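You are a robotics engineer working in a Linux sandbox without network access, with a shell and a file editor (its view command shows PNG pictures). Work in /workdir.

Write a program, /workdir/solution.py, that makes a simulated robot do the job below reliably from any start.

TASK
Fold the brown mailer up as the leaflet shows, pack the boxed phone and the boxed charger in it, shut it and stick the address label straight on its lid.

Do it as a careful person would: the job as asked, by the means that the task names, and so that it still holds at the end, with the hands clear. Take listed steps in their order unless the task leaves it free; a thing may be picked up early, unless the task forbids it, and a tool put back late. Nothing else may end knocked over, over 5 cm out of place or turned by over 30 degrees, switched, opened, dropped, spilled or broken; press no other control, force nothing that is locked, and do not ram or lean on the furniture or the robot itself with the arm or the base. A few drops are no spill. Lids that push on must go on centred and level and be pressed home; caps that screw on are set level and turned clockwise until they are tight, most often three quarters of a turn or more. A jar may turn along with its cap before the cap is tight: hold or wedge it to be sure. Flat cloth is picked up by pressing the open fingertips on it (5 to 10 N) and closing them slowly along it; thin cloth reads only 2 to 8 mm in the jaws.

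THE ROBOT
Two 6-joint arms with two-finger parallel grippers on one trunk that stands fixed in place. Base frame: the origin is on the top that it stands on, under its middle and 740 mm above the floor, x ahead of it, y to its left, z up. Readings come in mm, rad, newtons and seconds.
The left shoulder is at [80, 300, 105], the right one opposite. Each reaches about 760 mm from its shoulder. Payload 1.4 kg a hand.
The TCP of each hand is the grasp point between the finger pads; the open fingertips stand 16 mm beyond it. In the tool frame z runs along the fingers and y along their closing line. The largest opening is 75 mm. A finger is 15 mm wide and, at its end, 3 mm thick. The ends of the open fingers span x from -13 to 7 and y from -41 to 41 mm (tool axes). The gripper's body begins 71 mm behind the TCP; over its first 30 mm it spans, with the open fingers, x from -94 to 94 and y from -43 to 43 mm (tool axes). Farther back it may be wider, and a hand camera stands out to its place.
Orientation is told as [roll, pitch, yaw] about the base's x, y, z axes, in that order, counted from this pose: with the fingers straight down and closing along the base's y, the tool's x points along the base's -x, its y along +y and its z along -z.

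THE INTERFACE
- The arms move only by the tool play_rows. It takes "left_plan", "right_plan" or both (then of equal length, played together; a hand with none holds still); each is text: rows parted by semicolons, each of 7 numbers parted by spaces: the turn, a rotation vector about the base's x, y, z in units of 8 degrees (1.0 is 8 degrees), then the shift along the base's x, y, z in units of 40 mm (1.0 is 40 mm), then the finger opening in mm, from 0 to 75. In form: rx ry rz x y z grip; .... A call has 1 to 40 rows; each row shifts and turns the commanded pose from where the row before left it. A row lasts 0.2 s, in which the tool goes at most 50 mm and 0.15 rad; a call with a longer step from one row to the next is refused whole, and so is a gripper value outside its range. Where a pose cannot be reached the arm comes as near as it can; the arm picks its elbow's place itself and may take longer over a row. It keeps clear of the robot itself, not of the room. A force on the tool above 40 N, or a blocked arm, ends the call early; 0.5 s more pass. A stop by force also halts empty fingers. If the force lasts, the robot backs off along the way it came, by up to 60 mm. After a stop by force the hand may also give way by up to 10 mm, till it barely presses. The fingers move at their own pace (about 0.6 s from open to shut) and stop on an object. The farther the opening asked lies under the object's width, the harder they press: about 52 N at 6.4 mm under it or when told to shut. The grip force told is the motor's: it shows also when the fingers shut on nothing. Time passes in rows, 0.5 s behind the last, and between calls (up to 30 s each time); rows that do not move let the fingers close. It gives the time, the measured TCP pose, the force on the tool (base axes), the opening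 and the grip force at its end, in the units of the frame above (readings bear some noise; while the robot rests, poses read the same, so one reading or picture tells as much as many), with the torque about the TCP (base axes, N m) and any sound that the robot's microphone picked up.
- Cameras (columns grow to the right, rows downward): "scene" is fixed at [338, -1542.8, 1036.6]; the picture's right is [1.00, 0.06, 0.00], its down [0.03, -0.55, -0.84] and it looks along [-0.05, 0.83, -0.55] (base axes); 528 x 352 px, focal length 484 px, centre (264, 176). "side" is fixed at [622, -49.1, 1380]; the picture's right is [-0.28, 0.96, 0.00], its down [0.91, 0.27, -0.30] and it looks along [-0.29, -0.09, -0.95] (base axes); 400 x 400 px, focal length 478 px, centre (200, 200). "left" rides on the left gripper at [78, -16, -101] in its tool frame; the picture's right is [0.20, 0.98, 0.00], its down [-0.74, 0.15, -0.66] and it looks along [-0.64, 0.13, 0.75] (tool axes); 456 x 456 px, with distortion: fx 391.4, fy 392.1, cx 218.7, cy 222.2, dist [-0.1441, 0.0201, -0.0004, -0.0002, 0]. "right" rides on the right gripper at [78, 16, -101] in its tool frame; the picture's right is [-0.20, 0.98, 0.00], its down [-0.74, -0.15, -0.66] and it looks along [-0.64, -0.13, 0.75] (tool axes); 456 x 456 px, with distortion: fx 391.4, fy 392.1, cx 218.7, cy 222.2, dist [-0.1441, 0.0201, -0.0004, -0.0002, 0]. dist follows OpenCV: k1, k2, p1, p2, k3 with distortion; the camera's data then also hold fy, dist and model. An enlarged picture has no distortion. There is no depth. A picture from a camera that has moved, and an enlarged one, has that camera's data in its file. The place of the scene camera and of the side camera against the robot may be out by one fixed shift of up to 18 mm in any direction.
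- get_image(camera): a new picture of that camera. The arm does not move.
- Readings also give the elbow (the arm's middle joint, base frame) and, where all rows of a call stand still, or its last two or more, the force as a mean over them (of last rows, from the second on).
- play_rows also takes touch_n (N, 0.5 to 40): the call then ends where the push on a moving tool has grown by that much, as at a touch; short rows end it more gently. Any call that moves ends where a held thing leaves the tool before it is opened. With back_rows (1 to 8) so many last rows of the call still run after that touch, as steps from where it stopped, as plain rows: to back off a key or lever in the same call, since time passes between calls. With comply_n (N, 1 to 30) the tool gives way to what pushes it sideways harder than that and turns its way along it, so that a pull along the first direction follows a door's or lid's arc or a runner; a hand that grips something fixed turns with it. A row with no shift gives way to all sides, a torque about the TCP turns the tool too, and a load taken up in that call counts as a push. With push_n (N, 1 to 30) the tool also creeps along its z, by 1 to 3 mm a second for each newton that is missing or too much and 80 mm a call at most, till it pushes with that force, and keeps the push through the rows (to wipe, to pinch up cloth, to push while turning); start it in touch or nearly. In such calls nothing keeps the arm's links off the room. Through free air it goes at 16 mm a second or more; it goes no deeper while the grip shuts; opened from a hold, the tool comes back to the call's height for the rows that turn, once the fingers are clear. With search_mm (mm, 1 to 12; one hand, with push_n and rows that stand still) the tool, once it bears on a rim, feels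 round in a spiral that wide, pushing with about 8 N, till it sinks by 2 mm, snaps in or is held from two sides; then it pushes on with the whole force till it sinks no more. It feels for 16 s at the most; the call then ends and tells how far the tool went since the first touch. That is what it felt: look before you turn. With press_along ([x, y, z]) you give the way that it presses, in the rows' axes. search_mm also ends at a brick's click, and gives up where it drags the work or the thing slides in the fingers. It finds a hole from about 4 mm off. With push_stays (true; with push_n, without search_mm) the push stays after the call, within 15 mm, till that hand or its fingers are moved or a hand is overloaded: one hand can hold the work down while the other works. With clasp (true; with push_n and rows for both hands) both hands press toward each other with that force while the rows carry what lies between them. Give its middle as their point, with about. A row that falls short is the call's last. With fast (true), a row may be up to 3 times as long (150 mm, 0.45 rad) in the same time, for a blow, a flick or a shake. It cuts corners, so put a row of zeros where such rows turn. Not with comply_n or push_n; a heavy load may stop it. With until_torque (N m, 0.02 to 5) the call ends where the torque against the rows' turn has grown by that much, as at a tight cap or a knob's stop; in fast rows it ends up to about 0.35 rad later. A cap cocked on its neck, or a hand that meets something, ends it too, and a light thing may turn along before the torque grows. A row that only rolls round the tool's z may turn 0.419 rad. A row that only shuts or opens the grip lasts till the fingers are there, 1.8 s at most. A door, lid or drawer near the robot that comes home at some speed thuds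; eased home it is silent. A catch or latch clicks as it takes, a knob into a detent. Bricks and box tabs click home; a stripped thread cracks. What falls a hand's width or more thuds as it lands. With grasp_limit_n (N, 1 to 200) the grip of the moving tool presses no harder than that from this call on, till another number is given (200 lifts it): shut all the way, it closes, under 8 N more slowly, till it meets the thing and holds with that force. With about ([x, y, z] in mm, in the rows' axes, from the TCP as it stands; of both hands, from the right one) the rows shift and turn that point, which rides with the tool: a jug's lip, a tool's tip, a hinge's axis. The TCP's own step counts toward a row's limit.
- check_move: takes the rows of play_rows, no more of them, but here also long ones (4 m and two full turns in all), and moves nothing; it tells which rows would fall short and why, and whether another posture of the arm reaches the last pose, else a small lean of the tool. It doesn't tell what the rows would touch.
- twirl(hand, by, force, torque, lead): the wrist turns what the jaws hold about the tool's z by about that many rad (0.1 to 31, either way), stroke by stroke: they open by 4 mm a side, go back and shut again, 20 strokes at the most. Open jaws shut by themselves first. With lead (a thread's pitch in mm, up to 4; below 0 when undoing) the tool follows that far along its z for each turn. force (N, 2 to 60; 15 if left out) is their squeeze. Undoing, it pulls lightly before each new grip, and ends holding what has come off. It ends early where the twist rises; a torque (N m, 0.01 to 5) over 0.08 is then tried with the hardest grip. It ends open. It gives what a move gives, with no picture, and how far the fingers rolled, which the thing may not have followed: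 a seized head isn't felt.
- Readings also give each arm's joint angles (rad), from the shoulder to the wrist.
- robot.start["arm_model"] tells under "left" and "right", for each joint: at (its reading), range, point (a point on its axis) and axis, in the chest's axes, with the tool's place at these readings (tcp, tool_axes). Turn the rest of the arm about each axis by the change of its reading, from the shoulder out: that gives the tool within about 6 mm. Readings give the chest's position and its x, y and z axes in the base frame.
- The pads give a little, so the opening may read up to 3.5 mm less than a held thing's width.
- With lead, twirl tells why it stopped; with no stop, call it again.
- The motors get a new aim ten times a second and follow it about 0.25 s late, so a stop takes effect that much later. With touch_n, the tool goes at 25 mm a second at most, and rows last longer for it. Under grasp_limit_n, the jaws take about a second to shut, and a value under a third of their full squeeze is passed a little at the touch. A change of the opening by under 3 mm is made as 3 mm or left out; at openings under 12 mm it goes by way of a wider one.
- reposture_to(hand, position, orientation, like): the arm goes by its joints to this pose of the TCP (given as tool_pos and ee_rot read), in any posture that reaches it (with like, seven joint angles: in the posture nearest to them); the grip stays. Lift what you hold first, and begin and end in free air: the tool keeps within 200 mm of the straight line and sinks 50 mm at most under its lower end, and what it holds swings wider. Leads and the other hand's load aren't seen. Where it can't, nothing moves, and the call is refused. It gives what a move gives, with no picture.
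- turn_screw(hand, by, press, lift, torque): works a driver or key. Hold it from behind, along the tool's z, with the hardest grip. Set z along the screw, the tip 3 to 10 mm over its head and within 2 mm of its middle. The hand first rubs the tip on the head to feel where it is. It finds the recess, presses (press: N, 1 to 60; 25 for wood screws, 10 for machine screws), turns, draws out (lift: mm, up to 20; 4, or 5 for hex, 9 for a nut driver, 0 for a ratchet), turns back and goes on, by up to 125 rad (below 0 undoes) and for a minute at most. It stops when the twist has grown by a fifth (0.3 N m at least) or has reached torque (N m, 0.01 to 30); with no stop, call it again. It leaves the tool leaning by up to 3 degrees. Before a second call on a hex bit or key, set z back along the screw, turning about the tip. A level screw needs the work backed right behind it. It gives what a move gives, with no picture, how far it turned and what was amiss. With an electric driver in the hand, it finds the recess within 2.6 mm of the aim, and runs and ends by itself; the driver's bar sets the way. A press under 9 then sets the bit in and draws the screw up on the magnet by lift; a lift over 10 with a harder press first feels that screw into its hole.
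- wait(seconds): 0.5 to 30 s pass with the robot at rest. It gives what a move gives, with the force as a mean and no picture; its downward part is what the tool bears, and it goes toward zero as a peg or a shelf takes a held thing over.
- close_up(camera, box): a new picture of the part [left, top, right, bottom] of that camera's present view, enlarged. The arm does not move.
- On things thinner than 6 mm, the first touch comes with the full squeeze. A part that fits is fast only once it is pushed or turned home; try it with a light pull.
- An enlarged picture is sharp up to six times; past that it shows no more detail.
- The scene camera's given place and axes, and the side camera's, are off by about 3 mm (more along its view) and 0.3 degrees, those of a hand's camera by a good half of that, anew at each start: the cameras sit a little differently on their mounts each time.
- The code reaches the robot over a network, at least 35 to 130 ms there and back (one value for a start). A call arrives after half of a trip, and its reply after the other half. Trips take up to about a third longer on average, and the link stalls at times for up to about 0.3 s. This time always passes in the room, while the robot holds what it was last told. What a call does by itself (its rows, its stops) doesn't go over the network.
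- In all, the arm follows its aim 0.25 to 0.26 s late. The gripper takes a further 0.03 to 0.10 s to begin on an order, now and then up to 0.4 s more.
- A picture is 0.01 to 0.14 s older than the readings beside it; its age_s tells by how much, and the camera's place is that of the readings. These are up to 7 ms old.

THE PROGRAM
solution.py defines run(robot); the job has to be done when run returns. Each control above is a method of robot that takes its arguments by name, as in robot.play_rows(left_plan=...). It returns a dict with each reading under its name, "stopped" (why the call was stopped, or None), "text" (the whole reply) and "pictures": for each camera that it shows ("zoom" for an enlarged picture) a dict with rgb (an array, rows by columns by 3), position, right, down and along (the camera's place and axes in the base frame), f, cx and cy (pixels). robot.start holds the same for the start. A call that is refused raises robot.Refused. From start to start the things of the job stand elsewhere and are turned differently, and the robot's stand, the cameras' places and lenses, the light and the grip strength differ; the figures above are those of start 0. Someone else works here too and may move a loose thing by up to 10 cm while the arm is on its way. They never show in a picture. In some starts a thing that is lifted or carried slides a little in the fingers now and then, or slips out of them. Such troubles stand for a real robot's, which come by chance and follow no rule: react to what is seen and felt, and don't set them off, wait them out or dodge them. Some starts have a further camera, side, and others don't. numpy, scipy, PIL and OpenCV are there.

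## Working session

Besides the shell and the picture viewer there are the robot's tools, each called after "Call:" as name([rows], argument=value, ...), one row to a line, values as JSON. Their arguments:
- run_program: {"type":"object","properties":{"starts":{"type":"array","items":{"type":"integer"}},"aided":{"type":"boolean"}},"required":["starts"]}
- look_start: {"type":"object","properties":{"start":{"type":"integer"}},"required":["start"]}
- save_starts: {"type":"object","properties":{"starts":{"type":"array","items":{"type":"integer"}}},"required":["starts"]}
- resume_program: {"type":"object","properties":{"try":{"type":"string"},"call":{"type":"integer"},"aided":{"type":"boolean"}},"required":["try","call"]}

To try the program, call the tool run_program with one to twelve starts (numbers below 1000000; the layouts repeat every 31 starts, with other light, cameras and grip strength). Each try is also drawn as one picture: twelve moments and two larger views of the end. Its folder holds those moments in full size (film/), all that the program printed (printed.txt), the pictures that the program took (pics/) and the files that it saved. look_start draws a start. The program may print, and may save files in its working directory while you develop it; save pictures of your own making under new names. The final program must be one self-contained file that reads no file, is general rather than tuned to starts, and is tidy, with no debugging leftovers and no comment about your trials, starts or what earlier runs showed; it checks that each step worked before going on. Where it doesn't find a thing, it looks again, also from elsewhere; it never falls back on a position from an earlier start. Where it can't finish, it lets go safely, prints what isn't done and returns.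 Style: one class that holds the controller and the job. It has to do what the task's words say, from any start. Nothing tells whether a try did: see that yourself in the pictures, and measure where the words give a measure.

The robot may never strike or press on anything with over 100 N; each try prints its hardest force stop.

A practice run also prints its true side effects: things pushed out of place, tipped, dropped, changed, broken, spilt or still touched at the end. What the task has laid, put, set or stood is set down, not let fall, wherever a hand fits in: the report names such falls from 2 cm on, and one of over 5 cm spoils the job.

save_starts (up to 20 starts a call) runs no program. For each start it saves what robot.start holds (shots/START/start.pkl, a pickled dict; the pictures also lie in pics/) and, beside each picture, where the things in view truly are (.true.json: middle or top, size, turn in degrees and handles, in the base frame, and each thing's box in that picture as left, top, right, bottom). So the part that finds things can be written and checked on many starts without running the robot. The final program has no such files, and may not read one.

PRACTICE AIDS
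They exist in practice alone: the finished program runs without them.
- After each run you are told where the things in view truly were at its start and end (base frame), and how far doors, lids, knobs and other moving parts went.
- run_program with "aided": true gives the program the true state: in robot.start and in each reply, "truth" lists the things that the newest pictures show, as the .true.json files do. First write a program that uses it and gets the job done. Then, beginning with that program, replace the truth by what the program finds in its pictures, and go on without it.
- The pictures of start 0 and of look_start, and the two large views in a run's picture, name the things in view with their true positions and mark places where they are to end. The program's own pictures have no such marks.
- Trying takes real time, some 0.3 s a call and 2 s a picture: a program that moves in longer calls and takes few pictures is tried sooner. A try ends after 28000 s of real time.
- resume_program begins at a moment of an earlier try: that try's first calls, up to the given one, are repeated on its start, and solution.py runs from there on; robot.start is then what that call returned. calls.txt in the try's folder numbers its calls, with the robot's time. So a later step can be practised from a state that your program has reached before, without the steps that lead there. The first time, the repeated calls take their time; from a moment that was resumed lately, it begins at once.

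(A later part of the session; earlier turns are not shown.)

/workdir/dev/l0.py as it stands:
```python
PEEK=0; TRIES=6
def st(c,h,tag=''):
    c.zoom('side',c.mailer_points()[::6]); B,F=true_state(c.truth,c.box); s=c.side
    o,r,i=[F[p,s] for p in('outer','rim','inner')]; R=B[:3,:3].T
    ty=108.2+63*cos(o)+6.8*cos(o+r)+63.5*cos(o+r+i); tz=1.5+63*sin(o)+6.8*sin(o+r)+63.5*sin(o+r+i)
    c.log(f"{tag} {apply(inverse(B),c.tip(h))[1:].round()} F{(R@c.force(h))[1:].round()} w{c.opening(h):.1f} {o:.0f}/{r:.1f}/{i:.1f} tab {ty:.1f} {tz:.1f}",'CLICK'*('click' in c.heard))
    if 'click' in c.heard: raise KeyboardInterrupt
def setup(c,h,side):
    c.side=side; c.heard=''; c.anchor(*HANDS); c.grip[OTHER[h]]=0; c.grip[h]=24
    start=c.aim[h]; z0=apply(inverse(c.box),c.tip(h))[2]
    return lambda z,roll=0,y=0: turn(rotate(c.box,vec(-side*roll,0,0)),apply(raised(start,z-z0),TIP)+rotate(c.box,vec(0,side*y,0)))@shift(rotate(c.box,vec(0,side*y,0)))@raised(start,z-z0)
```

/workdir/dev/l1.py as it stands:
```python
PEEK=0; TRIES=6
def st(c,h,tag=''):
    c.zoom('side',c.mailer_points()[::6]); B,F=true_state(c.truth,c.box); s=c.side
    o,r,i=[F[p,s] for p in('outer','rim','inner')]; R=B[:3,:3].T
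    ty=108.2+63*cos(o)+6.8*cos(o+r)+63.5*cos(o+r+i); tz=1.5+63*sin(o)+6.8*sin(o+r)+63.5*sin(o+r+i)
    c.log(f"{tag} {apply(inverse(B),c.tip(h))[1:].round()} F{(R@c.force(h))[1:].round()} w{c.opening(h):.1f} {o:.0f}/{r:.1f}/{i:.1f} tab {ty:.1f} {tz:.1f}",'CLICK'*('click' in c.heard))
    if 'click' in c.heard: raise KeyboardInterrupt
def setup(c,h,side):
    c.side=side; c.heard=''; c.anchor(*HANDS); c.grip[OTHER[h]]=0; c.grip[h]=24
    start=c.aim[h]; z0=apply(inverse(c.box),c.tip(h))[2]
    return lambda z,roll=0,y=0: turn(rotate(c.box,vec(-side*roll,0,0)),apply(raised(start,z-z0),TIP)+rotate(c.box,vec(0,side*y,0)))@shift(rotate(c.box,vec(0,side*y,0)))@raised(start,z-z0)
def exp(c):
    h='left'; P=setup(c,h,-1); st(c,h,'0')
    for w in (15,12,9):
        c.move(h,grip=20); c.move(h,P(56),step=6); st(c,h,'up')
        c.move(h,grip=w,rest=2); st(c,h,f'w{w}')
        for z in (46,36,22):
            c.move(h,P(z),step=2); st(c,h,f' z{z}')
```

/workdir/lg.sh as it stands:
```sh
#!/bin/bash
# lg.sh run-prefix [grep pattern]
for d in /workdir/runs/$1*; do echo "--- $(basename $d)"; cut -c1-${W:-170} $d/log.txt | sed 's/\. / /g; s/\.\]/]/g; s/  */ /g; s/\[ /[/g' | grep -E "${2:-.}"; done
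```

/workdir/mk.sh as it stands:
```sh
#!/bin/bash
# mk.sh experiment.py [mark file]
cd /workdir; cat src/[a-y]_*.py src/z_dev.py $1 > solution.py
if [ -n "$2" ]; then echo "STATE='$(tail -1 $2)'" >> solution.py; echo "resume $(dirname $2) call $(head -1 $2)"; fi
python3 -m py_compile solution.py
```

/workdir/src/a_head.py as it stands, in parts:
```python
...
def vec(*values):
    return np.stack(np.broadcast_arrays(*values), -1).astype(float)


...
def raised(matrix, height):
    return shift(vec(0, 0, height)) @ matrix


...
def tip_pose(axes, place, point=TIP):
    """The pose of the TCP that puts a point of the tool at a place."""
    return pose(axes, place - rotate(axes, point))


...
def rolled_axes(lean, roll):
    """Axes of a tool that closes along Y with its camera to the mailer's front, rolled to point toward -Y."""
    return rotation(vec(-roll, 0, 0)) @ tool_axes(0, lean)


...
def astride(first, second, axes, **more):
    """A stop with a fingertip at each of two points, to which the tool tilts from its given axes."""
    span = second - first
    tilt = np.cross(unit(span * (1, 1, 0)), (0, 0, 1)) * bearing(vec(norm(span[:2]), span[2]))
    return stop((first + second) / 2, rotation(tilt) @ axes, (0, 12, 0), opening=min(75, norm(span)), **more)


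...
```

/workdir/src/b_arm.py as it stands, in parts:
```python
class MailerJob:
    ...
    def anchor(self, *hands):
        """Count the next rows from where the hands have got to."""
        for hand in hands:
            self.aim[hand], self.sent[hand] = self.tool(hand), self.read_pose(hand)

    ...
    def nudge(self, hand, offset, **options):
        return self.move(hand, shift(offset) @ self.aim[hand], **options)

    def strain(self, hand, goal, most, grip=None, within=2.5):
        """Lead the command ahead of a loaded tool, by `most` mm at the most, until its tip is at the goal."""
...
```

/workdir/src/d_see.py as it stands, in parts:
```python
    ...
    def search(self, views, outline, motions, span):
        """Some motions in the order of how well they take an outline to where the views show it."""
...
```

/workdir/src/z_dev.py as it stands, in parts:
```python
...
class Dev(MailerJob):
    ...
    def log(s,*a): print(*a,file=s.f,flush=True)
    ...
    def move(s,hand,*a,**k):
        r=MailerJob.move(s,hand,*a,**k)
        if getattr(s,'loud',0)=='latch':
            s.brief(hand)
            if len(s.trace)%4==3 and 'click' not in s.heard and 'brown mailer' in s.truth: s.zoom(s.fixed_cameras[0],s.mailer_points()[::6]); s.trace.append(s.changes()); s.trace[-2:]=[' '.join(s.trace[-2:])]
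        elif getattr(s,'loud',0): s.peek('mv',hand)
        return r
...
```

```bash
cd /workdir; ./lg.sh 088
```

```text
--- 088_start157
0 [-101 34] F[3 0] w24.4 89/63.4/95.2 tab 79.1 9.1 
up [-101 53] F[1 -4] w20.0 88/58.7/92.6 tab 72.3 13.5 
w15 [-103 53] F[-1 -3] w13.6 89/63.1/102.9 tab 86.8 6.2 
 z46 [-104 48] F[2 3] w13.4 89/69.1/100.4 tab 90.3 4.7 
 z36 [-103 40] F[0 4] w13.4 89/69.0/103.1 tab 93.2 4.2 
 z22 [-104 26] F[-0 3] w13.2 90/67.9/106.6 tab 95.8 3.9 
up [-103 53] F[-1 -3] w19.2 88/59.7/92.9 tab 73.4 12.6 
w12 [-104 54] F[-2 -3] w10.4 90/66.1/107.8 tab 95.2 4.2 
 z46 [-104 50] F[1 5] w10.2 90/67.2/108.9 tab 97.6 3.8 
 z36 [-104 39] F[-2 4] w10.8 90/67.0/109.4 tab 98.0 3.8 
 z22 [-104 26] F[0 5] w10.6 90/65.7/112.0 tab 99.5 3.8 
up [-102 52] F[-1 -4] w20.0 88/57.1/95.1 tab 73.2 13.1 
 >> #238 601s stopped in row 2 (left hand): the held thing left the tool
w9 [-103 53] F[-4 -7] w9.0 90/63.2/115.2 tab 100.3 4.1 
 z46 [-103 49] F[1 8] w9.0 90/64.3/115.0 tab 101.3 3.9 
 z36 [-103 41] F[2 10] w9.2 90/65.3/114.4 tab 101.7 3.8 
 z22 [-104 30] F[-1 10] w9.2 90/65.6/114.2 tab 101.8 3.8 
end #247 610s real 72 cpu 1
```

```bash
cd /workdir && cat >> dev/l0.py <<'EOF'
def go(c,h,pairs,firm=15):
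    for inner,outer in pairs:
        a=astride(*[vec(15,c.side*y,z) for y,z in (inner,outer)],rolled_axes(25,0))
        c.strain(h,c.box@tip_pose(a.axes,a.place),firm,[a.opening]); st(c,h,f'{inner}{outer}'.replace(' ',''))
EOF
cat dev/l0.py > dev/l1.py; cat >> dev/l1.py <<'EOF'
def exp(c):
    h='left'; P=setup(c,h,-1); c.grip[h]=0; st(c,h,'0')
    go(c,h,[((84,94),(124,54)),((84,78),(114,50)),((91,68),(111,50)),((94,57),(110,46)),((93,46),(110,40)),((92,30),(110,28)),((91,16),(110,16))])
    c.move(h,grip=0,rest=6,grasp_limit_n=6); st(c,h,'sq6')
    c.move(h,grip=0,rest=6,grasp_limit_n=15); st(c,h,'sq15')
EOF
./mk.sh dev/l1.py runs/087_start157/mark_07.txt; grep -c . runs/087_start157/calls.txt
```

```text
resume runs/087_start157 call 211
593
```

Call:
resume_program(try="087_start157", call=222, aided=true)

```text
start 157: the program ran to its end; ended at 590 s after 36 calls; force stops 0; side effects: post box is still touched; post box left side is still touched; post box left inner is still touched; post box lid is still touched; picture: runs/089_start157/film.png
truly, at the start (base frame, mm): brown mailer middle [251.0, -228.0, 2.0], turned 119.0 degrees; boxed phone middle [312.0, -614.0, 9.0], turned -166.0 degrees; brown mailer inside top [247.0, -230.0, 3.0], turned 119.0 degrees; boxed charger middle [173.0, -538.0, 10.0], turned 15.0 degrees; address label middle [240.0, 167.0, 75.0], turned 74.0 degrees; brown mailer left front ear middle [401.0, -298.0, 2.0], turned to -0.0 degrees (shut 90.0, open 0.0); brown mailer left outer wall middle [319.0, -350.0, 2.0], turned to 0.0 degrees (shut 90.0, open 0.0); brown mailer left wall top middle [336.0, -380.0, 2.0], turned to 0.0 degrees (shut 90.0, open 0.0); brown mailer left inner wall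 middle [353.0, -410.0, 2.0], turned to 0.0 degrees (shut 90.0, open 0.0); brown mailer front wall middle [336.0, -180.0, 2.0], turned to 0.0 degrees (shut 90.0, open 0.0); brown mailer left back ear middle [232.0, -393.0, 2.0], turned to 0.0 degrees (shut 90.0, open 0.0); label feeder middle [204.0, 177.0, 38.0], turned 74.0 degrees; brown mailer back wall middle [165.0, -276.0, 2.0], turned to -0.0 degrees (shut 90.0, open 0.0); brown mailer right front ear middle [269.0, -63.0, 2.0], turned to -0.0 degrees (shut 90.0, open 0.0); brown mailer right outer wall middle [182.0, -105.0, 2.0], turned to 0.0 degrees (shut 90.0, open 0.0); brown mailer left lid wing middle [138.0, -429.0, 2.0], turned to 0.0 degrees (shut 90.0, open 0.0)
truly, at the end (base frame, mm): brown mailer middle [326.0, -182.0, 2.0], turned -111.0 degrees; boxed phone middle [312.0, -614.0, 9.0], turned -166.0 degrees; brown mailer inside top [330.0, -184.0, 3.0], turned -111.0 degrees; boxed charger middle [173.0, -538.0, 10.0], turned 15.0 degrees; address label middle [240.0, 167.0, 75.0], turned 74.0 degrees; brown mailer left inner wall middle [361.0, -92.0, 36.0], turned to 98.0 degrees (shut 90.0, open 0.0); brown mailer left outer wall middle [365.0, -81.0, 33.0], turned to 90.3 degrees (shut 90.0, open 0.0); brown mailer left wall top middle [364.0, -85.0, 66.0], turned to 73.0 degrees (shut 90.0, open 0.0); brown mailer left back ear middle [401.0, -99.0, 35.0], turned to 89.9 degrees (shut 90.0, open 0.0); brown mailer front wall middle [265.0, -158.0, 33.0], turned to 91.2 degrees (shut 90.0, open 0.0); brown mailer back wall middle [391.0, -207.0, 33.0], turned to 83.9 degrees (shut 90.0, open 0.0); brown mailer right outer wall middle [276.0, -313.0, 2.0], turned to 0.1 degrees (shut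 90.0, open 0.0); brown mailer right front ear middle [201.0, -271.0, 32.0], turned to -40.4 degrees (shut 90.0, open 0.0); brown mailer right back ear middle [361.0, -334.0, 30.0], turned to -35.9 degrees (shut 90.0, open 0.0); brown mailer right wall top middle [263.0, -345.0, 2.0], turned to -0.0 degrees (shut 90.0, open 0.0); brown mailer left lid wing middle [484.0, -114.0, 109.0], turned to 0.1 degrees (shut 90.0, open 0.0)
truly, parts that move: brown mailer left front ear turns from 90 (shut) to 0 (open) degrees: -0 at the start, -72.2 to 157.5 on the way, 90.4 at the end; brown mailer left outer wall turns from 90 (shut) to 0 (open) degrees: 0 at the start, 0 to 90.9 on the way, 90.3 at the end; brown mailer left wall top turns from 90 (shut) to 0 (open) degrees: 0 at the start, 0 to 87.9 on the way, 73 at the end; brown mailer left inner wall turns from 90 (shut) to 0 (open) degrees: 0 at the start, 0 to 98 on the way, 98 at the end; brown mailer front wall turns from 90 (shut) to 0 (open) degrees: 0 at the start, 0 to 159 on the way, 91.2 at the end; brown mailer left back ear turns from 90 (shut) to 0 (open) degrees: 0 at the start, -75.4 to 146.8 on the way, 89.9 at the end; brown mailer back wall turns from 90 (shut) to 0 (open) degrees: -0 at the start, -0.3 to 160.2 on the way, 83.9 at the end; brown mailer right front ear turns from 90 (shut) to 0 (open) degrees: -0 at the start, -72.2 to -0 on the way, -40.4 at the end
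```

```bash
cd /workdir; ./lg.sh 089
```

```text
--- 089_start157
0 [-192 52] F[-2 -1] w0.0 29/9.0/8.1 tab 213.2 81.3 
(84,94)(124,54) [-103 76] F[-2 -0] w56.8 91/36.0/10.3 tab 56.5 113.1 
(84,78)(114,50) [-96 65] F[-1 6] w41.2 91/57.7/10.9 tab 42.2 90.5 
 >> #220 562s stopped in row 1 (left hand): the held thing left the tool
(91,68)(111,50) [-101 61] F[-8 11] w26.8 90/66.6/16.3 tab 38.4 74.6 
 >> #225 567s stopped in row 2 (left hand): the held thing left the tool
(94,57)(110,46) [-101 55] F[-13 19] w19.6 91/83.6/38.1 tab 47.0 31.0 
 >> #231 574s stopped in row 4 (left hand): the held thing left the tool
(93,46)(110,40) [-101 44] F[-2 9] w17.8 90/87.9/71.6 tab 79.2 5.3 
(92,30)(110,28) [-99 33] F[-3 12] w17.8 89/87.8/76.5 tab 84.2 3.9 
(91,16)(110,16) [-100 23] F[-6 23] w16.4 90/77.9/89.9 tab 88.1 3.7 
sq6 [-99 16] F[-3 15] w17.8 90/75.8/94.6 tab 91.0 3.7 
sq15 [-100 16] F[-4 12] w16.8 90/73.0/98.0 tab 91.8 3.7 
end #247 589s real 65 cpu 2
```

```bash
cd /workdir && cat >> dev/l0.py <<'EOF'
def to(c,h,y,z,w,firm=1):
    c.strain(h,c.box@tip_pose(rolled_axes(25,0),vec(15,c.side*y,z)),firm,[w]); st(c,h,f'to {y} {z} {w}')
EOF
cat dev/l0.py > dev/l1.py; cat >> dev/l1.py <<'EOF'
def exp(c):
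    h='left'; P=setup(c,h,-1); c.grip[h]=0
    go(c,h,[((84,94),(124,54)),((84,78),(114,50)),((91,68),(111,50)),((94,57),(110,46)),((93,46),(110,40)),((88,30),(111,28)),((86,15),(112,14))])
    to(c,h,103,21,17); to(c,h,105.5,29,8); to(c,h,105,34,24)
    start=c.aim[h]
    for squeeze,lift in ((4, 0), (2, 0), (3, 4)):
        c.move(h,grip=0,rest=6,grasp_limit_n=squeeze); st(c,h,'sq')
        c.move(h, raised(start, lift), raised(start, -20), step=2); st(c,h,'dn')
        c.move(h, grip=18, rest=2, grasp_limit_n=200)
        c.move(h, start, step=6)
EOF
./mk.sh dev/l1.py runs/087_start157/mark_07.txt
```

```text
resume runs/087_start157 call 211
```

Call:
resume_program(try="087_start157", call=222, aided=true)

```text
start 157: the program ran to its end; ended at 617 s after 58 calls; force stops 0; side effects: post box is still touched; post box left side is still touched; post box left inner is still touched; post box lid is still touched; picture: runs/090_start157/film.png
truly, at the start (base frame, mm): brown mailer middle [251.0, -228.0, 2.0], turned 119.0 degrees; boxed phone middle [312.0, -614.0, 9.0], turned -166.0 degrees; brown mailer inside top [247.0, -230.0, 3.0], turned 119.0 degrees; boxed charger middle [173.0, -538.0, 10.0], turned 15.0 degrees; address label middle [240.0, 167.0, 75.0], turned 74.0 degrees; brown mailer left front ear middle [401.0, -298.0, 2.0], turned to -0.0 degrees (shut 90.0, open 0.0); brown mailer left outer wall middle [319.0, -350.0, 2.0], turned to 0.0 degrees (shut 90.0, open 0.0); brown mailer left wall top middle [336.0, -380.0, 2.0], turned to 0.0 degrees (shut 90.0, open 0.0); brown mailer left inner wall middle [353.0, -410.0, 2.0], turned to 0.0 degrees (shut 90.0, open 0.0); brown mailer front wall middle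 [336.0, -180.0, 2.0], turned to 0.0 degrees (shut 90.0, open 0.0); brown mailer left back ear middle [232.0, -393.0, 2.0], turned to 0.0 degrees (shut 90.0, open 0.0); label feeder middle [204.0, 177.0, 38.0], turned 74.0 degrees; brown mailer back wall middle [165.0, -276.0, 2.0], turned to -0.0 degrees (shut 90.0, open 0.0); brown mailer right front ear middle [269.0, -63.0, 2.0], turned to -0.0 degrees (shut 90.0, open 0.0); brown mailer right outer wall middle [182.0, -105.0, 2.0], turned to 0.0 degrees (shut 90.0, open 0.0); brown mailer left lid wing middle [138.0, -429.0, 2.0], turned to 0.0 degrees (shut 90.0, open 0.0)
truly, at the end (base frame, mm): brown mailer middle [326.0, -181.0, 2.0], turned -111.0 degrees; boxed phone middle [312.0, -614.0, 9.0], turned -166.0 degrees; brown mailer inside top [330.0, -183.0, 3.0], turned -111.0 degrees; boxed charger middle [173.0, -538.0, 10.0], turned 15.0 degrees; address label middle [240.0, 167.0, 75.0], turned 74.0 degrees; brown mailer left front ear middle [330.0, -70.0, 31.0], turned to 89.6 degrees (shut 90.0, open 0.0); brown mailer left inner wall middle [360.0, -91.0, 37.0], turned to 99.9 degrees (shut 90.0, open 0.0); brown mailer left outer wall middle [365.0, -80.0, 33.0], turned to 89.1 degrees (shut 90.0, open 0.0); brown mailer left wall top middle [364.0, -82.0, 66.0], turned to 68.2 degrees (shut 90.0, open 0.0); brown mailer left back ear middle [401.0, -97.0, 35.0], turned to 89.5 degrees (shut 90.0, open 0.0); brown mailer front wall middle [264.0, -158.0, 33.0], turned to 91.1 degrees (shut 90.0, open 0.0); brown mailer back wall middle [391.0, -206.0, 33.0], turned to 83.4 degrees (shut 90.0, open 0.0); brown mailer right outer wall middle [276.0, -312.0, 2.0], turned to 0.3 degrees (shut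 90.0, open 0.0); brown mailer right front ear middle [200.0, -270.0, 32.0], turned to -40.3 degrees (shut 90.0, open 0.0); brown mailer right back ear middle [361.0, -333.0, 30.0], turned to -35.9 degrees (shut 90.0, open 0.0); brown mailer right wall top middle [263.0, -345.0, 2.0], turned to -0.0 degrees (shut 90.0, open 0.0)
truly, parts that move: brown mailer left front ear turns from 90 (shut) to 0 (open) degrees: -0 at the start, -0 to 106.1 on the way, 89.6 at the end; brown mailer left outer wall turns from 90 (shut) to 0 (open) degrees: 0 at the start, 0 to 90.9 on the way, 89.1 at the end; brown mailer left wall top turns from 90 (shut) to 0 (open) degrees: 0 at the start, 0 to 87.6 on the way, 68.2 at the end; brown mailer left inner wall turns from 90 (shut) to 0 (open) degrees: 0 at the start, 0 to 111.1 on the way, 99.9 at the end; brown mailer front wall turns from 90 (shut) to 0 (open) degrees: 0 at the start, 0 to 92 on the way, 91.1 at the end; brown mailer left back ear turns from 90 (shut) to 0 (open) degrees: 0 at the start, 0 to 94.5 on the way, 89.5 at the end; brown mailer back wall turns from 90 (shut) to 0 (open) degrees: -0 at the start, -0 to 84.3 on the way, 83.4 at the end; brown mailer right front ear turns from 90 (shut) to 0 (open) degrees: -0 at the start, -40.4 to -0 on the way, -40.3 at the end
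```

```bash
cd /workdir; ./lg.sh 090
```

```text
--- 090_start157
(84,94)(124,54) [-102 76] F[-1 2] w56.8 91/36.4/10.5 tab 56.2 112.6 
(84,78)(114,50) [-97 65] F[-2 4] w41.6 91/56.7/10.7 tab 42.9 92.0 
(91,68)(111,50) [-100 61] F[-6 10] w27.6 90/68.4/13.8 tab 38.7 75.4 
 >> #224 566s stopped in row 2 (left hand): the held thing left the tool
(94,57)(110,46) [-101 54] F[-9 14] w20.4 91/84.9/45.9 tab 53.1 22.9 
(93,46)(110,40) [-100 44] F[-2 10] w18.4 90/87.1/71.0 tab 77.7 5.7 
(88,30)(111,28) [-100 28] F[-2 -2] w21.6 89/86.6/76.7 tab 83.2 4.6 
(86,15)(112,14) [-98 14] F[2 1] w24.6 89/86.5/78.0 tab 84.5 4.1 
 >> #239 580s stopped in row 3 (left hand): the held thing left the tool
to 103 21 17 [-102 18] F[-2 -5] w16.0 89/73.0/99.7 tab 93.7 3.7 
to 105.5 29 8 [-105 23] F[1 -8] w8.8 90/69.0/111.0 tab 101.9 3.4 
to 105 34 24 [-102 34] F[4 -0] w23.6 89/68.2/93.3 tab 81.9 7.4 
sq [-104 33] F[0 0] w13.2 90/71.9/101.5 tab 94.5 3.7 
dn [-104 22] F[-1 11] w14.2 90/71.9/101.7 tab 94.7 3.6 
sq [-103 33] F[-1 -3] w14.6 89/70.9/101.4 tab 93.3 4.0 
dn [-105 24] F[-1 16] w8.6 90/69.3/110.8 tab 101.9 3.4 
sq [-105 33] F[-0 -0] w8.8 90/68.9/111.1 tab 101.9 3.4 
dn [-106 28] F[-2 24] w8.8 90/71.0/109.0 tab 101.8 3.2 
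end #269 617s real 126 cpu 2
```

```bash
cd /workdir && cat dev/l0.py > dev/l1.py; cat >> dev/l1.py <<'EOF'
def exp(c):
    h='left'; P=setup(c,h,-1)
    for z,sq in ((55,10),(55,15),(50,15),(58,20)):
        c.move(h,grip=18,rest=2,grasp_limit_n=200); c.move(h,P(z+2),step=6)
        c.move(h,grip=0,rest=6,grasp_limit_n=sq); st(c,h,f'sq{sq}')
        for d in (10,18,26):
            if not c.move(h,P(z-d),step=2): break
            st(c,h,f' d{d}')
EOF
./mk.sh dev/l1.py runs/087_start157/mark_07.txt
```

```text
resume runs/087_start157 call 211
```

Call:
resume_program(try="087_start157", call=239, aided=true)

```text
start 157: the program ran to its end; ended at 622 s after 40 calls; force stops 0; side effects: post box is still touched; post box left side is still touched; post box left inner is still touched; post box lid is still touched; picture: runs/091_start157/film.png
truly, at the start (base frame, mm): brown mailer middle [251.0, -228.0, 2.0], turned 119.0 degrees; boxed phone middle [312.0, -614.0, 9.0], turned -166.0 degrees; brown mailer inside top [247.0, -230.0, 3.0], turned 119.0 degrees; boxed charger middle [173.0, -538.0, 10.0], turned 15.0 degrees; address label middle [240.0, 167.0, 75.0], turned 74.0 degrees; brown mailer left front ear middle [401.0, -298.0, 2.0], turned to -0.0 degrees (shut 90.0, open 0.0); brown mailer left outer wall middle [319.0, -350.0, 2.0], turned to 0.0 degrees (shut 90.0, open 0.0); brown mailer left wall top middle [336.0, -380.0, 2.0], turned to 0.0 degrees (shut 90.0, open 0.0); brown mailer left inner wall middle [353.0, -410.0, 2.0], turned to 0.0 degrees (shut 90.0, open 0.0); brown mailer front wall middle [336.0, -180.0, 2.0], turned to 0.0 degrees (shut 90.0, open 0.0); brown mailer left back ear middle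 [232.0, -393.0, 2.0], turned to 0.0 degrees (shut 90.0, open 0.0); label feeder middle [204.0, 177.0, 38.0], turned 74.0 degrees; brown mailer back wall middle [165.0, -276.0, 2.0], turned to -0.0 degrees (shut 90.0, open 0.0); brown mailer right front ear middle [269.0, -63.0, 2.0], turned to -0.0 degrees (shut 90.0, open 0.0); brown mailer right outer wall middle [182.0, -105.0, 2.0], turned to 0.0 degrees (shut 90.0, open 0.0); brown mailer left lid wing middle [138.0, -429.0, 2.0], turned to 0.0 degrees (shut 90.0, open 0.0)
truly, at the end (base frame, mm): brown mailer middle [326.0, -180.0, 2.0], turned -111.0 degrees; boxed phone middle [312.0, -614.0, 9.0], turned -166.0 degrees; brown mailer inside top [330.0, -182.0, 3.0], turned -111.0 degrees; boxed charger middle [173.0, -538.0, 10.0], turned 15.0 degrees; address label middle [240.0, 167.0, 75.0], turned 74.0 degrees; brown mailer left wall top middle [363.0, -82.0, 66.0], turned to 59.2 degrees (shut 90.0, open 0.0); brown mailer left front ear middle [330.0, -69.0, 31.0], turned to 90.0 degrees (shut 90.0, open 0.0); brown mailer left inner wall middle [362.0, -85.0, 37.0], turned to 119.8 degrees (shut 90.0, open 0.0); brown mailer left outer wall middle [364.0, -79.0, 33.0], turned to 90.4 degrees (shut 90.0, open 0.0); brown mailer front wall middle [264.0, -157.0, 33.0], turned to 91.1 degrees (shut 90.0, open 0.0); brown mailer left back ear middle [401.0, -97.0, 35.0], turned to 90.0 degrees (shut 90.0, open 0.0); brown mailer back wall middle [392.0, -205.0, 33.0], turned to 83.0 degrees (shut 90.0, open 0.0); brown mailer right outer wall middle [276.0, -311.0, 2.0], turned to 0.6 degrees (shut 90.0, open 0.0); brown mailer right front ear middle [201.0, -269.0, 32.0], turned to -40.3 degrees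 (shut 90.0, open 0.0); brown mailer right back ear middle [362.0, -332.0, 29.0], turned to -35.9 degrees (shut 90.0, open 0.0); brown mailer right wall top middle [264.0, -344.0, 2.0], turned to -0.0 degrees (shut 90.0, open 0.0)
truly, parts that move: brown mailer left front ear turns from 90 (shut) to 0 (open) degrees: -0 at the start, -0 to 90 on the way, 90 at the end; brown mailer left outer wall turns from 90 (shut) to 0 (open) degrees: 0 at the start, 0 to 90.4 on the way, 90.4 at the end; brown mailer left wall top turns from 90 (shut) to 0 (open) degrees: 0 at the start, 0 to 66.4 on the way, 59.2 at the end; brown mailer left inner wall turns from 90 (shut) to 0 (open) degrees: 0 at the start, 0 to 119.9 on the way, 119.8 at the end; brown mailer front wall turns from 90 (shut) to 0 (open) degrees: 0 at the start, 0 to 91.1 on the way, 91.1 at the end; brown mailer left back ear turns from 90 (shut) to 0 (open) degrees: 0 at the start, 0 to 90 on the way, 90 at the end; brown mailer back wall turns from 90 (shut) to 0 (open) degrees: -0 at the start, -0 to 83.2 on the way, 83 at the end; brown mailer right front ear turns from 90 (shut) to 0 (open) degrees: -0 at the start, -40.4 to -0 on the way, -40.3 at the end
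```

```bash
cd /workdir; ./lg.sh 091
```

```text
--- 091_start157
sq10 [-104 55] F[-1 -4] w8.4 90/63.9/115.8 tab 101.8 4.0 
 d10 [-104 53] F[1 13] w8.4 90/63.1/116.6 tab 101.8 4.0 
 d18 [-105 51] F[-2 22] w8.4 90/63.0/116.7 tab 101.8 4.1 
 d26 [-106 46] F[-2 26] w8.4 90/63.2/116.5 tab 101.8 4.0 
sq15 [-105 55] F[2 -2] w8.6 90/61.3/118.1 tab 101.6 4.2 
 d10 [-104 52] F[1 11] w8.6 90/61.1/118.0 tab 101.2 4.3 
 d18 [-106 48] F[-2 18] w8.8 90/63.3/116.3 tab 101.7 4.0 
 d26 [-105 42] F[-1 19] w9.0 90/63.7/116.0 tab 101.8 4.0 
sq15 [-105 50] F[0 -2] w8.6 90/61.5/118.2 tab 101.9 4.2 
 d10 [-105 48] F[0 14] w8.6 90/61.5/118.2 tab 101.9 4.2 
 d18 [-105 46] F[-1 20] w8.8 90/62.8/116.9 tab 101.8 4.1 
 d26 [-106 39] F[-2 21] w8.8 90/63.0/116.7 tab 101.8 4.1 
sq20 [-105 57] F[2 -3] w8.0 90/59.3/119.8 tab 101.3 4.4 
 d10 [-105 55] F[2 12] w8.2 90/58.9/119.9 tab 101.0 4.5 
 d18 [-106 53] F[-1 22] w8.2 90/58.9/119.9 tab 101.0 4.5 
 d26 [-106 49] F[-1 26] w8.2 90/59.2/119.8 tab 101.2 4.4 
end #251 622s real 117 cpu 1
```

```bash
cd /workdir && python3 - <<'EOF'
import glob,re
for d in sorted(glob.glob('runs/08[0-7]_*')):
    try: L=open(d+'/log.txt').read()
    except: continue
    C=[l.split() for l in open(d+'/calls.txt')]
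    T={int(c[0]):float(c[1]) for c in C}
    out=[]
    for p in re.split(r'^== ',L,flags=re.M)[1:]:
        if 'roll' not in p.split('\n')[0]: continue
        for q in re.split(r's do ',p)[1:]:
            m=re.search(r'#(\d+) \d+s heard: click',q)
            if not m: out.append('NONE'); continue
            n=int(m[1]); out.append(' '.join(f'{T[k]-T[k-1]:.1f}'+'*'*(k==n) for k in range(n-2,n+5) if k in T))
    print(d[5:],' || '.join(out))
EOF
```

```text
080_start3 
081_start0 2.9 0.1 2.6* 0.0 0.8 0.0 1.4
082_start9 NONE
083_start0 1.4 0.0 2.6* 0.0 2.6 0.1 0.9
084_start0 NONE || NONE
085_start124 
085_start125 
085_start126 
085_start128 
086_start124 1.0 3.0 3.0* 1.4 1.4 2.2 1.8 || 0.9 3.0 3.0* 1.4 1.4 2.1 1.8
086_start125 0.9 3.0 3.0* 1.4 1.3 2.2 1.7 || 0.9 3.0 3.0* 1.3 1.4 2.2 1.5
086_start126 
086_start128 1.4 2.4 3.8* 1.4 1.4 2.2 1.6 || 1.4 2.6 3.8* 1.8 1.4 2.2 1.8
086_start129 1.3 2.4 3.8* 1.4 1.3 2.2 1.6 || 1.4 2.6 3.8* 1.3 1.4 2.2 1.6
086_start134 1.2 1.4 2.6* 3.1 1.8 1.4 2.2 || 0.8 3.0 3.0* 1.8 1.4 2.3 1.8
087_start155 1.4 2.5 3.0* 1.3 1.4 2.6 1.6 || 1.0 2.9 3.0* 1.8 1.3 2.2 1.7
087_start156 0.7 3.0 3.0* 1.3 1.4 2.2 1.8 || 1.5 3.0 2.9* 1.4 1.4 2.2 1.6
087_start157 NONE || NONE || NONE || NONE || NONE || NONE
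087_start158 1.5 3.0 3.0* 2.0 1.5 2.2 1.6 || 1.0 3.0 3.0* 1.4 1.4 2.8 1.6
087_start159 1.4 2.4 3.7* 1.4 1.4 2.2 1.6 || 0.9 1.0 2.9* 3.0 1.8 1.3 2.2
087_start161 1.4 2.6 3.0* 2.6 1.4 2.2 1.8 || 1.4 2.6 3.0* 1.4 1.3 2.2 1.6
087_start162 0.7 3.0 3.0* 2.2 0.8 2.6 1.6 || 1.0 2.9 3.0* 1.2 1.4 2.1 1.6
087_start163 1.4 2.4 3.8* 1.6 1.4 2.2 1.8 || 1.4 0.8 1.8* 0.8 1.0 0.8 0.8
087_start167 NONE || 0.8 3.0 3.0* 1.4 1.4 2.2 1.8 || 0.8 3.0 3.0* 2.2 1.4 2.2 1.9
087_start176 0.9 3.2 2.9* 1.6 1.4 2.2 1.7 || 1.4 2.4 4.3* 1.4 1.3 2.2 1.8
```

```bash
cd /workdir && sed -i 's/vec(-side\*roll,0,0)/vec(side*roll,0,0)/' dev/l0.py && cat dev/l0.py > dev/l1.py; cat >> dev/l1.py <<'EOF'
def exp(c):
    h='left'; P=setup(c,h,-1)
    for w,z in ((15,34),(12,40)):
        c.move(h,grip=20,rest=2,grasp_limit_n=200); c.move(h,P(z),step=6)
        c.move(h,grip=w,rest=2); st(c,h,f'w{w}')
        for k in range(1,8):
            if not c.move(h,P(z-3*k,2.5*k,2+0.8*k),step=1.5): break
            st(c,h,f' {k}')
EOF
./mk.sh dev/l1.py runs/087_start157/mark_07.txt
```

```text
resume runs/087_start157 call 211
```

Call:
resume_program(try="087_start157", call=239, aided=true)

```text
start 157: the program ran to its end; ended at 606 s after 37 calls; force stops 0; side effects: post box is still touched; post box left side is still touched; post box left inner is still touched; post box lid is still touched; picture: runs/092_start157/film.png
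truly, at the start (base frame, mm): brown mailer middle [251.0, -228.0, 2.0], turned 119.0 degrees; boxed phone middle [312.0, -614.0, 9.0], turned -166.0 degrees; brown mailer inside top [247.0, -230.0, 3.0], turned 119.0 degrees; boxed charger middle [173.0, -538.0, 10.0], turned 15.0 degrees; address label middle [240.0, 167.0, 75.0], turned 74.0 degrees; brown mailer left front ear middle [401.0, -298.0, 2.0], turned to -0.0 degrees (shut 90.0, open 0.0); brown mailer left outer wall middle [319.0, -350.0, 2.0], turned to 0.0 degrees (shut 90.0, open 0.0); brown mailer left wall top middle [336.0, -380.0, 2.0], turned to 0.0 degrees (shut 90.0, open 0.0); brown mailer left inner wall middle [353.0, -410.0, 2.0], turned to 0.0 degrees (shut 90.0, open 0.0); brown mailer front wall middle [336.0, -180.0, 2.0], turned to 0.0 degrees (shut 90.0, open 0.0); brown mailer left back ear middle [232.0, -393.0, 2.0], turned to 0.0 degrees (shut 90.0, open 0.0); label feeder middle [204.0, 177.0, 38.0], turned 74.0 degrees; brown mailer back wall middle [165.0, -276.0, 2.0], turned to -0.0 degrees (shut 90.0, open 0.0); brown mailer right front ear middle [269.0, -63.0, 2.0], turned to -0.0 degrees (shut 90.0, open 0.0); brown mailer right outer wall middle [182.0, -105.0, 2.0], turned to 0.0 degrees (shut 90.0, open 0.0); brown mailer left lid wing middle [138.0, -429.0, 2.0], turned to 0.0 degrees (shut 90.0, open 0.0)
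truly, at the end (base frame, mm): brown mailer middle [326.0, -180.0, 2.0], turned -111.0 degrees; boxed phone middle [312.0, -614.0, 9.0], turned -166.0 degrees; brown mailer inside top [329.0, -182.0, 3.0], turned -111.0 degrees; boxed charger middle [173.0, -538.0, 10.0], turned 15.0 degrees; address label middle [240.0, 167.0, 75.0], turned 74.0 degrees; brown mailer left front ear middle [329.0, -69.0, 31.0], turned to 90.0 degrees (shut 90.0, open 0.0); brown mailer left inner wall middle [362.0, -85.0, 36.0], turned to 112.5 degrees (shut 90.0, open 0.0); brown mailer left outer wall middle [364.0, -79.0, 33.0], turned to 90.4 degrees (shut 90.0, open 0.0); brown mailer left wall top middle [363.0, -83.0, 66.0], turned to 67.4 degrees (shut 90.0, open 0.0); brown mailer front wall middle [264.0, -157.0, 33.0], turned to 91.1 degrees (shut 90.0, open 0.0); brown mailer back wall middle [391.0, -205.0, 33.0], turned to 83.3 degrees (shut 90.0, open 0.0); brown mailer right outer wall middle [276.0, -311.0, 2.0], turned to 0.7 degrees (shut 90.0, open 0.0); brown mailer right front ear middle [201.0, -270.0, 32.0], turned to -40.4 degrees (shut 90.0, open 0.0); brown mailer right back ear middle [362.0, -332.0, 30.0], turned to -35.9 degrees (shut 90.0, open 0.0); brown mailer right wall top middle [264.0, -344.0, 2.0], turned to -0.0 degrees (shut 90.0, open 0.0); brown mailer left lid wing middle [484.0, -111.0, 108.0], turned to 0.1 degrees (shut 90.0, open 0.0)
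truly, parts that move: brown mailer left front ear turns from 90 (shut) to 0 (open) degrees: -0 at the start, -0 to 90 on the way, 90 at the end; brown mailer left outer wall turns from 90 (shut) to 0 (open) degrees: 0 at the start, 0 to 90.4 on the way, 90.4 at the end; brown mailer left wall top turns from 90 (shut) to 0 (open) degrees: 0 at the start, 0 to 69.5 on the way, 67.4 at the end; brown mailer left inner wall turns from 90 (shut) to 0 (open) degrees: 0 at the start, 0 to 114.2 on the way, 112.5 at the end; brown mailer front wall turns from 90 (shut) to 0 (open) degrees: 0 at the start, 0 to 91.1 on the way, 91.1 at the end; brown mailer left back ear turns from 90 (shut) to 0 (open) degrees: 0 at the start, 0 to 90.6 on the way, 90 at the end; brown mailer back wall turns from 90 (shut) to 0 (open) degrees: -0 at the start, -0 to 83.5 on the way, 83.3 at the end; brown mailer right front ear turns from 90 (shut) to 0 (open) degrees: -0 at the start, -40.4 to -0 on the way, -40.4 at the end
```

```bash
cd /workdir; ./lg.sh 092
```

```text
--- 092_start157
w15 [-103 34] F[2 0] w14.8 89/67.9/103.2 tab 92.1 4.5 
 1 [-103 33] F[-2 1] w14.8 89/68.2/103.7 tab 93.0 4.3 
 2 [-104 31] F[-3 1] w14.8 90/68.7/105.6 tab 95.6 3.9 
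 3 [-105 29] F[-3 0] w14.8 90/69.2/107.7 tab 98.4 3.5 
 4 [-106 27] F[-1 4] w15.2 90/68.8/109.0 tab 99.4 3.5 
 5 [-107 27] F[-1 9] w15.8 90/68.8/110.1 tab 100.6 3.4 
 6 [-108 25] F[-5 10] w16.4 90/69.2/110.8 tab 101.8 3.4 
 7 [-107 24] F[-2 18] w17.4 90/69.5/110.5 tab 101.8 3.3 
 >> #231 592s stopped in row 3 (left hand): the held thing left the tool
w12 [-102 38] F[-0 -2] w11.8 90/64.0/111.0 tab 96.6 4.3 
 1 [-103 37] F[-4 -1] w12.0 90/64.3/111.4 tab 97.3 4.1 
 2 [-104 36] F[-3 1] w12.0 90/65.1/112.4 tab 99.3 3.9 
 3 [-105 34] F[-4 1] w12.0 90/65.6/114.2 tab 101.8 3.8 
 4 [-105 33] F[-4 4] w12.6 90/65.7/114.1 tab 101.8 3.8 
 5 [-106 32] F[-3 10] w13.4 90/65.7/114.1 tab 101.8 3.8 
 6 [-106 31] F[-7 12] w14.4 90/66.1/113.7 tab 101.7 3.7 
 7 [-106 31] F[-7 16] w15.6 90/67.4/112.5 tab 101.8 3.6 
end #248 606s real 57 cpu 1
```

```bash
cd /workdir && cat dev/l0.py > dev/l1.py; cat >> dev/l1.py <<'EOF'
def exp(c):
    h='left'; P=setup(c,h,-1); c.grip[h]=0
    go(c,h,[((84,94),(124,54)),((84,78),(114,50)),((91,68),(111,50)),((94,57),(110,46)),((93,46),(110,40)),((88,30),(111,28)),((86,20),(112,19))])
    c.anchor(h)
    for w in (18,15,12,9,6,0):
        c.nudge(h,vec(0,0,-3),grip=w,rest=2,step=2); st(c,h,f'w{w}')
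EOF
./mk.sh dev/l1.py runs/087_start157/mark_07.txt
```

```text
resume runs/087_start157 call 211
```

Call:
resume_program(try="087_start157", call=222, aided=true)

```text
start 157: the program ran to its end; ended at 590 s after 40 calls; force stops 0; side effects: post box is still touched; post box left side is still touched; post box left inner is still touched; post box lid is still touched; picture: runs/093_start157/film.png
truly, at the start (base frame, mm): brown mailer middle [251.0, -228.0, 2.0], turned 119.0 degrees; boxed phone middle [312.0, -614.0, 9.0], turned -166.0 degrees; brown mailer inside top [247.0, -230.0, 3.0], turned 119.0 degrees; boxed charger middle [173.0, -538.0, 10.0], turned 15.0 degrees; address label middle [240.0, 167.0, 75.0], turned 74.0 degrees; brown mailer left front ear middle [401.0, -298.0, 2.0], turned to -0.0 degrees (shut 90.0, open 0.0); brown mailer left outer wall middle [319.0, -350.0, 2.0], turned to 0.0 degrees (shut 90.0, open 0.0); brown mailer left wall top middle [336.0, -380.0, 2.0], turned to 0.0 degrees (shut 90.0, open 0.0); brown mailer left inner wall middle [353.0, -410.0, 2.0], turned to 0.0 degrees (shut 90.0, open 0.0); brown mailer front wall middle [336.0, -180.0, 2.0], turned to 0.0 degrees (shut 90.0, open 0.0); brown mailer left back ear middle [232.0, -393.0, 2.0], turned to 0.0 degrees (shut 90.0, open 0.0); label feeder middle [204.0, 177.0, 38.0], turned 74.0 degrees; brown mailer back wall middle [165.0, -276.0, 2.0], turned to -0.0 degrees (shut 90.0, open 0.0); brown mailer right front ear middle [269.0, -63.0, 2.0], turned to -0.0 degrees (shut 90.0, open 0.0); brown mailer right outer wall middle [182.0, -105.0, 2.0], turned to 0.0 degrees (shut 90.0, open 0.0); brown mailer left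 lid wing middle [138.0, -429.0, 2.0], turned to 0.0 degrees (shut 90.0, open 0.0)
truly, at the end (base frame, mm): brown mailer middle [326.0, -182.0, 2.0], turned -111.0 degrees; boxed phone middle [312.0, -614.0, 9.0], turned -166.0 degrees; brown mailer inside top [330.0, -183.0, 3.0], turned -111.0 degrees; boxed charger middle [173.0, -538.0, 10.0], turned 15.0 degrees; address label middle [240.0, 167.0, 75.0], turned 74.0 degrees; brown mailer left front ear middle [330.0, -71.0, 31.0], turned to 89.6 degrees (shut 90.0, open 0.0); brown mailer left outer wall middle [365.0, -81.0, 33.0], turned to 89.8 degrees (shut 90.0, open 0.0); brown mailer left inner wall middle [363.0, -87.0, 35.0], turned to 104.1 degrees (shut 90.0, open 0.0); brown mailer left wall top middle [364.0, -84.0, 65.0], turned to 76.2 degrees (shut 90.0, open 0.0); brown mailer left back ear middle [401.0, -98.0, 35.0], turned to 89.6 degrees (shut 90.0, open 0.0); brown mailer front wall middle [265.0, -158.0, 33.0], turned to 91.1 degrees (shut 90.0, open 0.0); brown mailer back wall middle [391.0, -207.0, 33.0], turned to 83.9 degrees (shut 90.0, open 0.0); brown mailer right outer wall middle [276.0, -312.0, 2.0], turned to 0.1 degrees (shut 90.0, open 0.0); brown mailer right front ear middle [201.0, -270.0, 32.0], turned to -40.4 degrees (shut 90.0, open 0.0); brown mailer right back ear middle [361.0, -334.0, 30.0], turned to -35.9 degrees (shut 90.0, open 0.0); brown mailer right wall top middle [263.0, -345.0, 2.0], turned to -0.0 degrees (shut 90.0, open 0.0)
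truly, parts that move: brown mailer left front ear turns from 90 (shut) to 0 (open) degrees: -0 at the start, -0 to 106.1 on the way, 89.6 at the end; brown mailer left outer wall turns from 90 (shut) to 0 (open) degrees: 0 at the start, 0 to 90.9 on the way, 89.8 at the end; brown mailer left wall top turns from 90 (shut) to 0 (open) degrees: 0 at the start, 0 to 89 on the way, 76.2 at the end; brown mailer left inner wall turns from 90 (shut) to 0 (open) degrees: 0 at the start, 0 to 104.4 on the way, 104.1 at the end; brown mailer front wall turns from 90 (shut) to 0 (open) degrees: 0 at the start, 0 to 92 on the way, 91.1 at the end; brown mailer left back ear turns from 90 (shut) to 0 (open) degrees: 0 at the start, 0 to 94.6 on the way, 89.6 at the end; brown mailer back wall turns from 90 (shut) to 0 (open) degrees: -0 at the start, -0 to 84.4 on the way, 83.9 at the end; brown mailer right front ear turns from 90 (shut) to 0 (open) degrees: -0 at the start, -40.4 to -0 on the way, -40.4 at the end
```

```bash
cd /workdir; ./lg.sh 093
```

```text
--- 093_start157
(84,94)(124,54) [-102 76] F[-1 2] w56.8 91/36.4/10.5 tab 56.2 112.6 
(84,78)(114,50) [-97 65] F[-1 6] w41.6 91/56.0/10.8 tab 43.2 92.6 
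(91,68)(111,50) [-101 61] F[-6 10] w27.4 90/69.3/15.4 tab 38.5 72.6 
 >> #224 566s stopped in row 1 (left hand): the held thing left the tool
(94,57)(110,46) [-101 55] F[-14 21] w20.0 91/84.1/35.9 tab 46.0 32.6 
 >> #228 570s stopped in row 4 (left hand): the held thing left the tool
(93,46)(110,40) [-101 44] F[-3 13] w17.8 90/89.0/70.3 tab 79.0 5.4 
(88,30)(111,28) [-101 27] F[-1 -1] w22.8 89/85.2/76.8 tab 81.9 5.2 
(86,20)(112,19) [-97 21] F[-2 1] w26.0 89/85.8/75.1 tab 80.7 5.6 
w18 [-99 20] F[0 10] w19.2 89/82.8/84.5 tab 87.5 3.8 
w15 [-101 19] F[-4 11] w16.4 89/75.5/95.3 tab 91.5 3.7 
 >> #243 584s stopped in row 2 (left hand): the held thing left the tool
w12 [-102 11] F[1 -1] w12.4 90/75.0/104.2 tab 100.8 2.8 
w9 [-103 8] F[1 3] w9.6 90/76.0/104.2 tab 101.8 2.7 
w6 [-104 8] F[2 8] w8.8 90/76.2/104.1 tab 101.9 2.6 
w0 [-104 7] F[1 11] w8.8 90/76.2/104.1 tab 101.9 2.6 
end #251 590s real 76 cpu 1
```

```bash
cd /workdir && cat dev/l0.py > dev/l1.py; cat >> dev/l1.py <<'EOF'
def exp(c):
    h='left'; P=setup(c,h,-1); c.grip[h]=0
    go(c,h,[((84,94),(124,54)),((84,78),(114,50)),((91,68),(111,50)),((94,57),(110,46)),((93,46),(110,40)),((88,30),(111,28)),((86,24),(112,23))])
    c.anchor(h)
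    for w in (18,15,12,9):
        c.nudge(h,vec(0,0,-3),grip=w,rest=2,step=2); st(c,h,f'w{w}')
    c.move(h,grip=24,rest=2); st(c,h,'open')
    to(c,h,105,76,24); to(c,h,102,74,0)
    for k in range(7):
        if not c.nudge(h,vec(0,0,-4),step=2): break
        st(c,h,f'p{k}')
EOF
./mk.sh dev/l1.py runs/087_start157/mark_07.txt
```

```text
resume runs/087_start157 call 211
```

Call:
resume_program(try="087_start157", call=222, aided=true)

```text
start 157: the program ran to its end; ended at 606 s after 58 calls; force stops 0; side effects: post box is still touched; post box left roll is still touched; picture: runs/094_start157/film.png
truly, at the start (base frame, mm): brown mailer middle [251.0, -228.0, 2.0], turned 119.0 degrees; boxed phone middle [312.0, -614.0, 9.0], turned -166.0 degrees; brown mailer inside top [247.0, -230.0, 3.0], turned 119.0 degrees; boxed charger middle [173.0, -538.0, 10.0], turned 15.0 degrees; address label middle [240.0, 167.0, 75.0], turned 74.0 degrees; brown mailer left front ear middle [401.0, -298.0, 2.0], turned to -0.0 degrees (shut 90.0, open 0.0); brown mailer left outer wall middle [319.0, -350.0, 2.0], turned to 0.0 degrees (shut 90.0, open 0.0); brown mailer left wall top middle [336.0, -380.0, 2.0], turned to 0.0 degrees (shut 90.0, open 0.0); brown mailer left inner wall middle [353.0, -410.0, 2.0], turned to 0.0 degrees (shut 90.0, open 0.0); brown mailer front wall middle [336.0, -180.0, 2.0], turned to 0.0 degrees (shut 90.0, open 0.0); brown mailer left back ear middle [232.0, -393.0, 2.0], turned to 0.0 degrees (shut 90.0, open 0.0); label feeder middle [204.0, 177.0, 38.0], turned 74.0 degrees; brown mailer back wall middle [165.0, -276.0, 2.0], turned to -0.0 degrees (shut 90.0, open 0.0); brown mailer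 right front ear middle [269.0, -63.0, 2.0], turned to -0.0 degrees (shut 90.0, open 0.0); brown mailer right outer wall middle [182.0, -105.0, 2.0], turned to 0.0 degrees (shut 90.0, open 0.0); brown mailer left lid wing middle [138.0, -429.0, 2.0], turned to 0.0 degrees (shut 90.0, open 0.0)
truly, at the end (base frame, mm): brown mailer middle [326.0, -182.0, 2.0], turned -111.0 degrees; boxed phone middle [312.0, -614.0, 9.0], turned -166.0 degrees; brown mailer inside top [330.0, -183.0, 3.0], turned -111.0 degrees; boxed charger middle [173.0, -538.0, 10.0], turned 15.0 degrees; address label middle [240.0, 167.0, 75.0], turned 74.0 degrees; brown mailer left wall top middle [364.0, -84.0, 66.0], turned to 69.4 degrees (shut 90.0, open 0.0); brown mailer left front ear middle [331.0, -71.0, 31.0], turned to 89.6 degrees (shut 90.0, open 0.0); brown mailer left inner wall middle [363.0, -87.0, 36.0], turned to 109.1 degrees (shut 90.0, open 0.0); brown mailer left outer wall middle [365.0, -81.0, 33.0], turned to 90.0 degrees (shut 90.0, open 0.0); brown mailer front wall middle [265.0, -158.0, 33.0], turned to 91.1 degrees (shut 90.0, open 0.0); brown mailer left back ear middle [401.0, -98.0, 35.0], turned to 89.6 degrees (shut 90.0, open 0.0); brown mailer back wall middle [391.0, -207.0, 33.0], turned to 83.7 degrees (shut 90.0, open 0.0); brown mailer right outer wall middle [276.0, -312.0, 2.0], turned to 0.1 degrees (shut 90.0, open 0.0); brown mailer right front ear middle [200.0, -270.0, 32.0], turned to -40.4 degrees (shut 90.0, open 0.0); brown mailer right back ear middle [361.0, -334.0, 30.0], turned to -35.9 degrees (shut 90.0, open 0.0); brown mailer right wall top middle [263.0, -345.0, 2.0], turned to -0.0 degrees (shut 90.0, open 0.0)
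truly, parts that move: brown mailer left front ear turns from 90 (shut) to 0 (open) degrees: -0 at the start, -0 to 106.8 on the way, 89.6 at the end; brown mailer left outer wall turns from 90 (shut) to 0 (open) degrees: 0 at the start, 0 to 90.9 on the way, 90 at the end; brown mailer left wall top turns from 90 (shut) to 0 (open) degrees: 0 at the start, 0 to 88.6 on the way, 69.4 at the end; brown mailer left inner wall turns from 90 (shut) to 0 (open) degrees: 0 at the start, 0 to 109.6 on the way, 109.1 at the end; brown mailer front wall turns from 90 (shut) to 0 (open) degrees: 0 at the start, 0 to 92 on the way, 91.1 at the end; brown mailer left back ear turns from 90 (shut) to 0 (open) degrees: 0 at the start, 0 to 94.8 on the way, 89.6 at the end; brown mailer back wall turns from 90 (shut) to 0 (open) degrees: -0 at the start, -0 to 84.4 on the way, 83.7 at the end; brown mailer right front ear turns from 90 (shut) to 0 (open) degrees: -0 at the start, -40.4 to -0 on the way, -40.4 at the end
```

```bash
cd /workdir; ./lg.sh 094 | tail -n +8
```

```text
(88,30)(111,28) [-98 28] F[-2 1] w21.8 89/88.4/74.5 tab 82.8 4.4 
(86,24)(112,23) [-99 22] F[-2 -0] w24.8 89/87.9/73.8 tab 81.5 5.0 
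w18 [-100 21] F[-1 8] w18.8 89/81.6/86.1 tab 88.0 3.8 
 >> #240 580s stopped in row 3 (left hand): the held thing left the tool
w15 [-102 21] F[-1 14] w13.2 90/71.4/102.7 tab 95.2 3.6 
w12 [-102 20] F[-2 17] w13.2 90/71.3/103.0 tab 95.5 3.6 
 >> #245 585s stopped in row 2 (left hand): the held thing left the tool
w9 [-103 10] F[-3 1] w13.0 90/69.3/109.6 tab 100.6 3.4 
open [-102 10] F[-3 -1] w24.4 90/69.3/109.4 tab 100.4 3.4 
to 105 76 24 [-105 75] F[3 1] w24.4 90/69.3/109.3 tab 100.3 3.4 
to 102 74 0 [-104 74] F[-4 -2] w0.0 90/69.3/109.3 tab 100.3 3.4 
p0 [-103 72] F[1 3] w0.0 90/69.4/109.2 tab 100.3 3.4 
p1 [-103 71] F[2 8] w0.0 90/69.4/109.2 tab 100.3 3.4 
p2 [-103 70] F[1 13] w0.0 90/69.4/109.1 tab 100.2 3.4 
p3 [-104 69] F[-0 16] w0.0 90/69.4/109.1 tab 100.2 3.4 
p4 [-104 68] F[-1 20] w0.0 90/69.4/109.1 tab 100.2 3.4 
p5 [-105 68] F[-3 24] w0.0 90/69.4/109.1 tab 100.2 3.4 
p6 [-105 63] F[-5 25] w0.0 90/69.4/109.1 tab 100.2 3.4 
end #269 606s real 112 cpu 2
```

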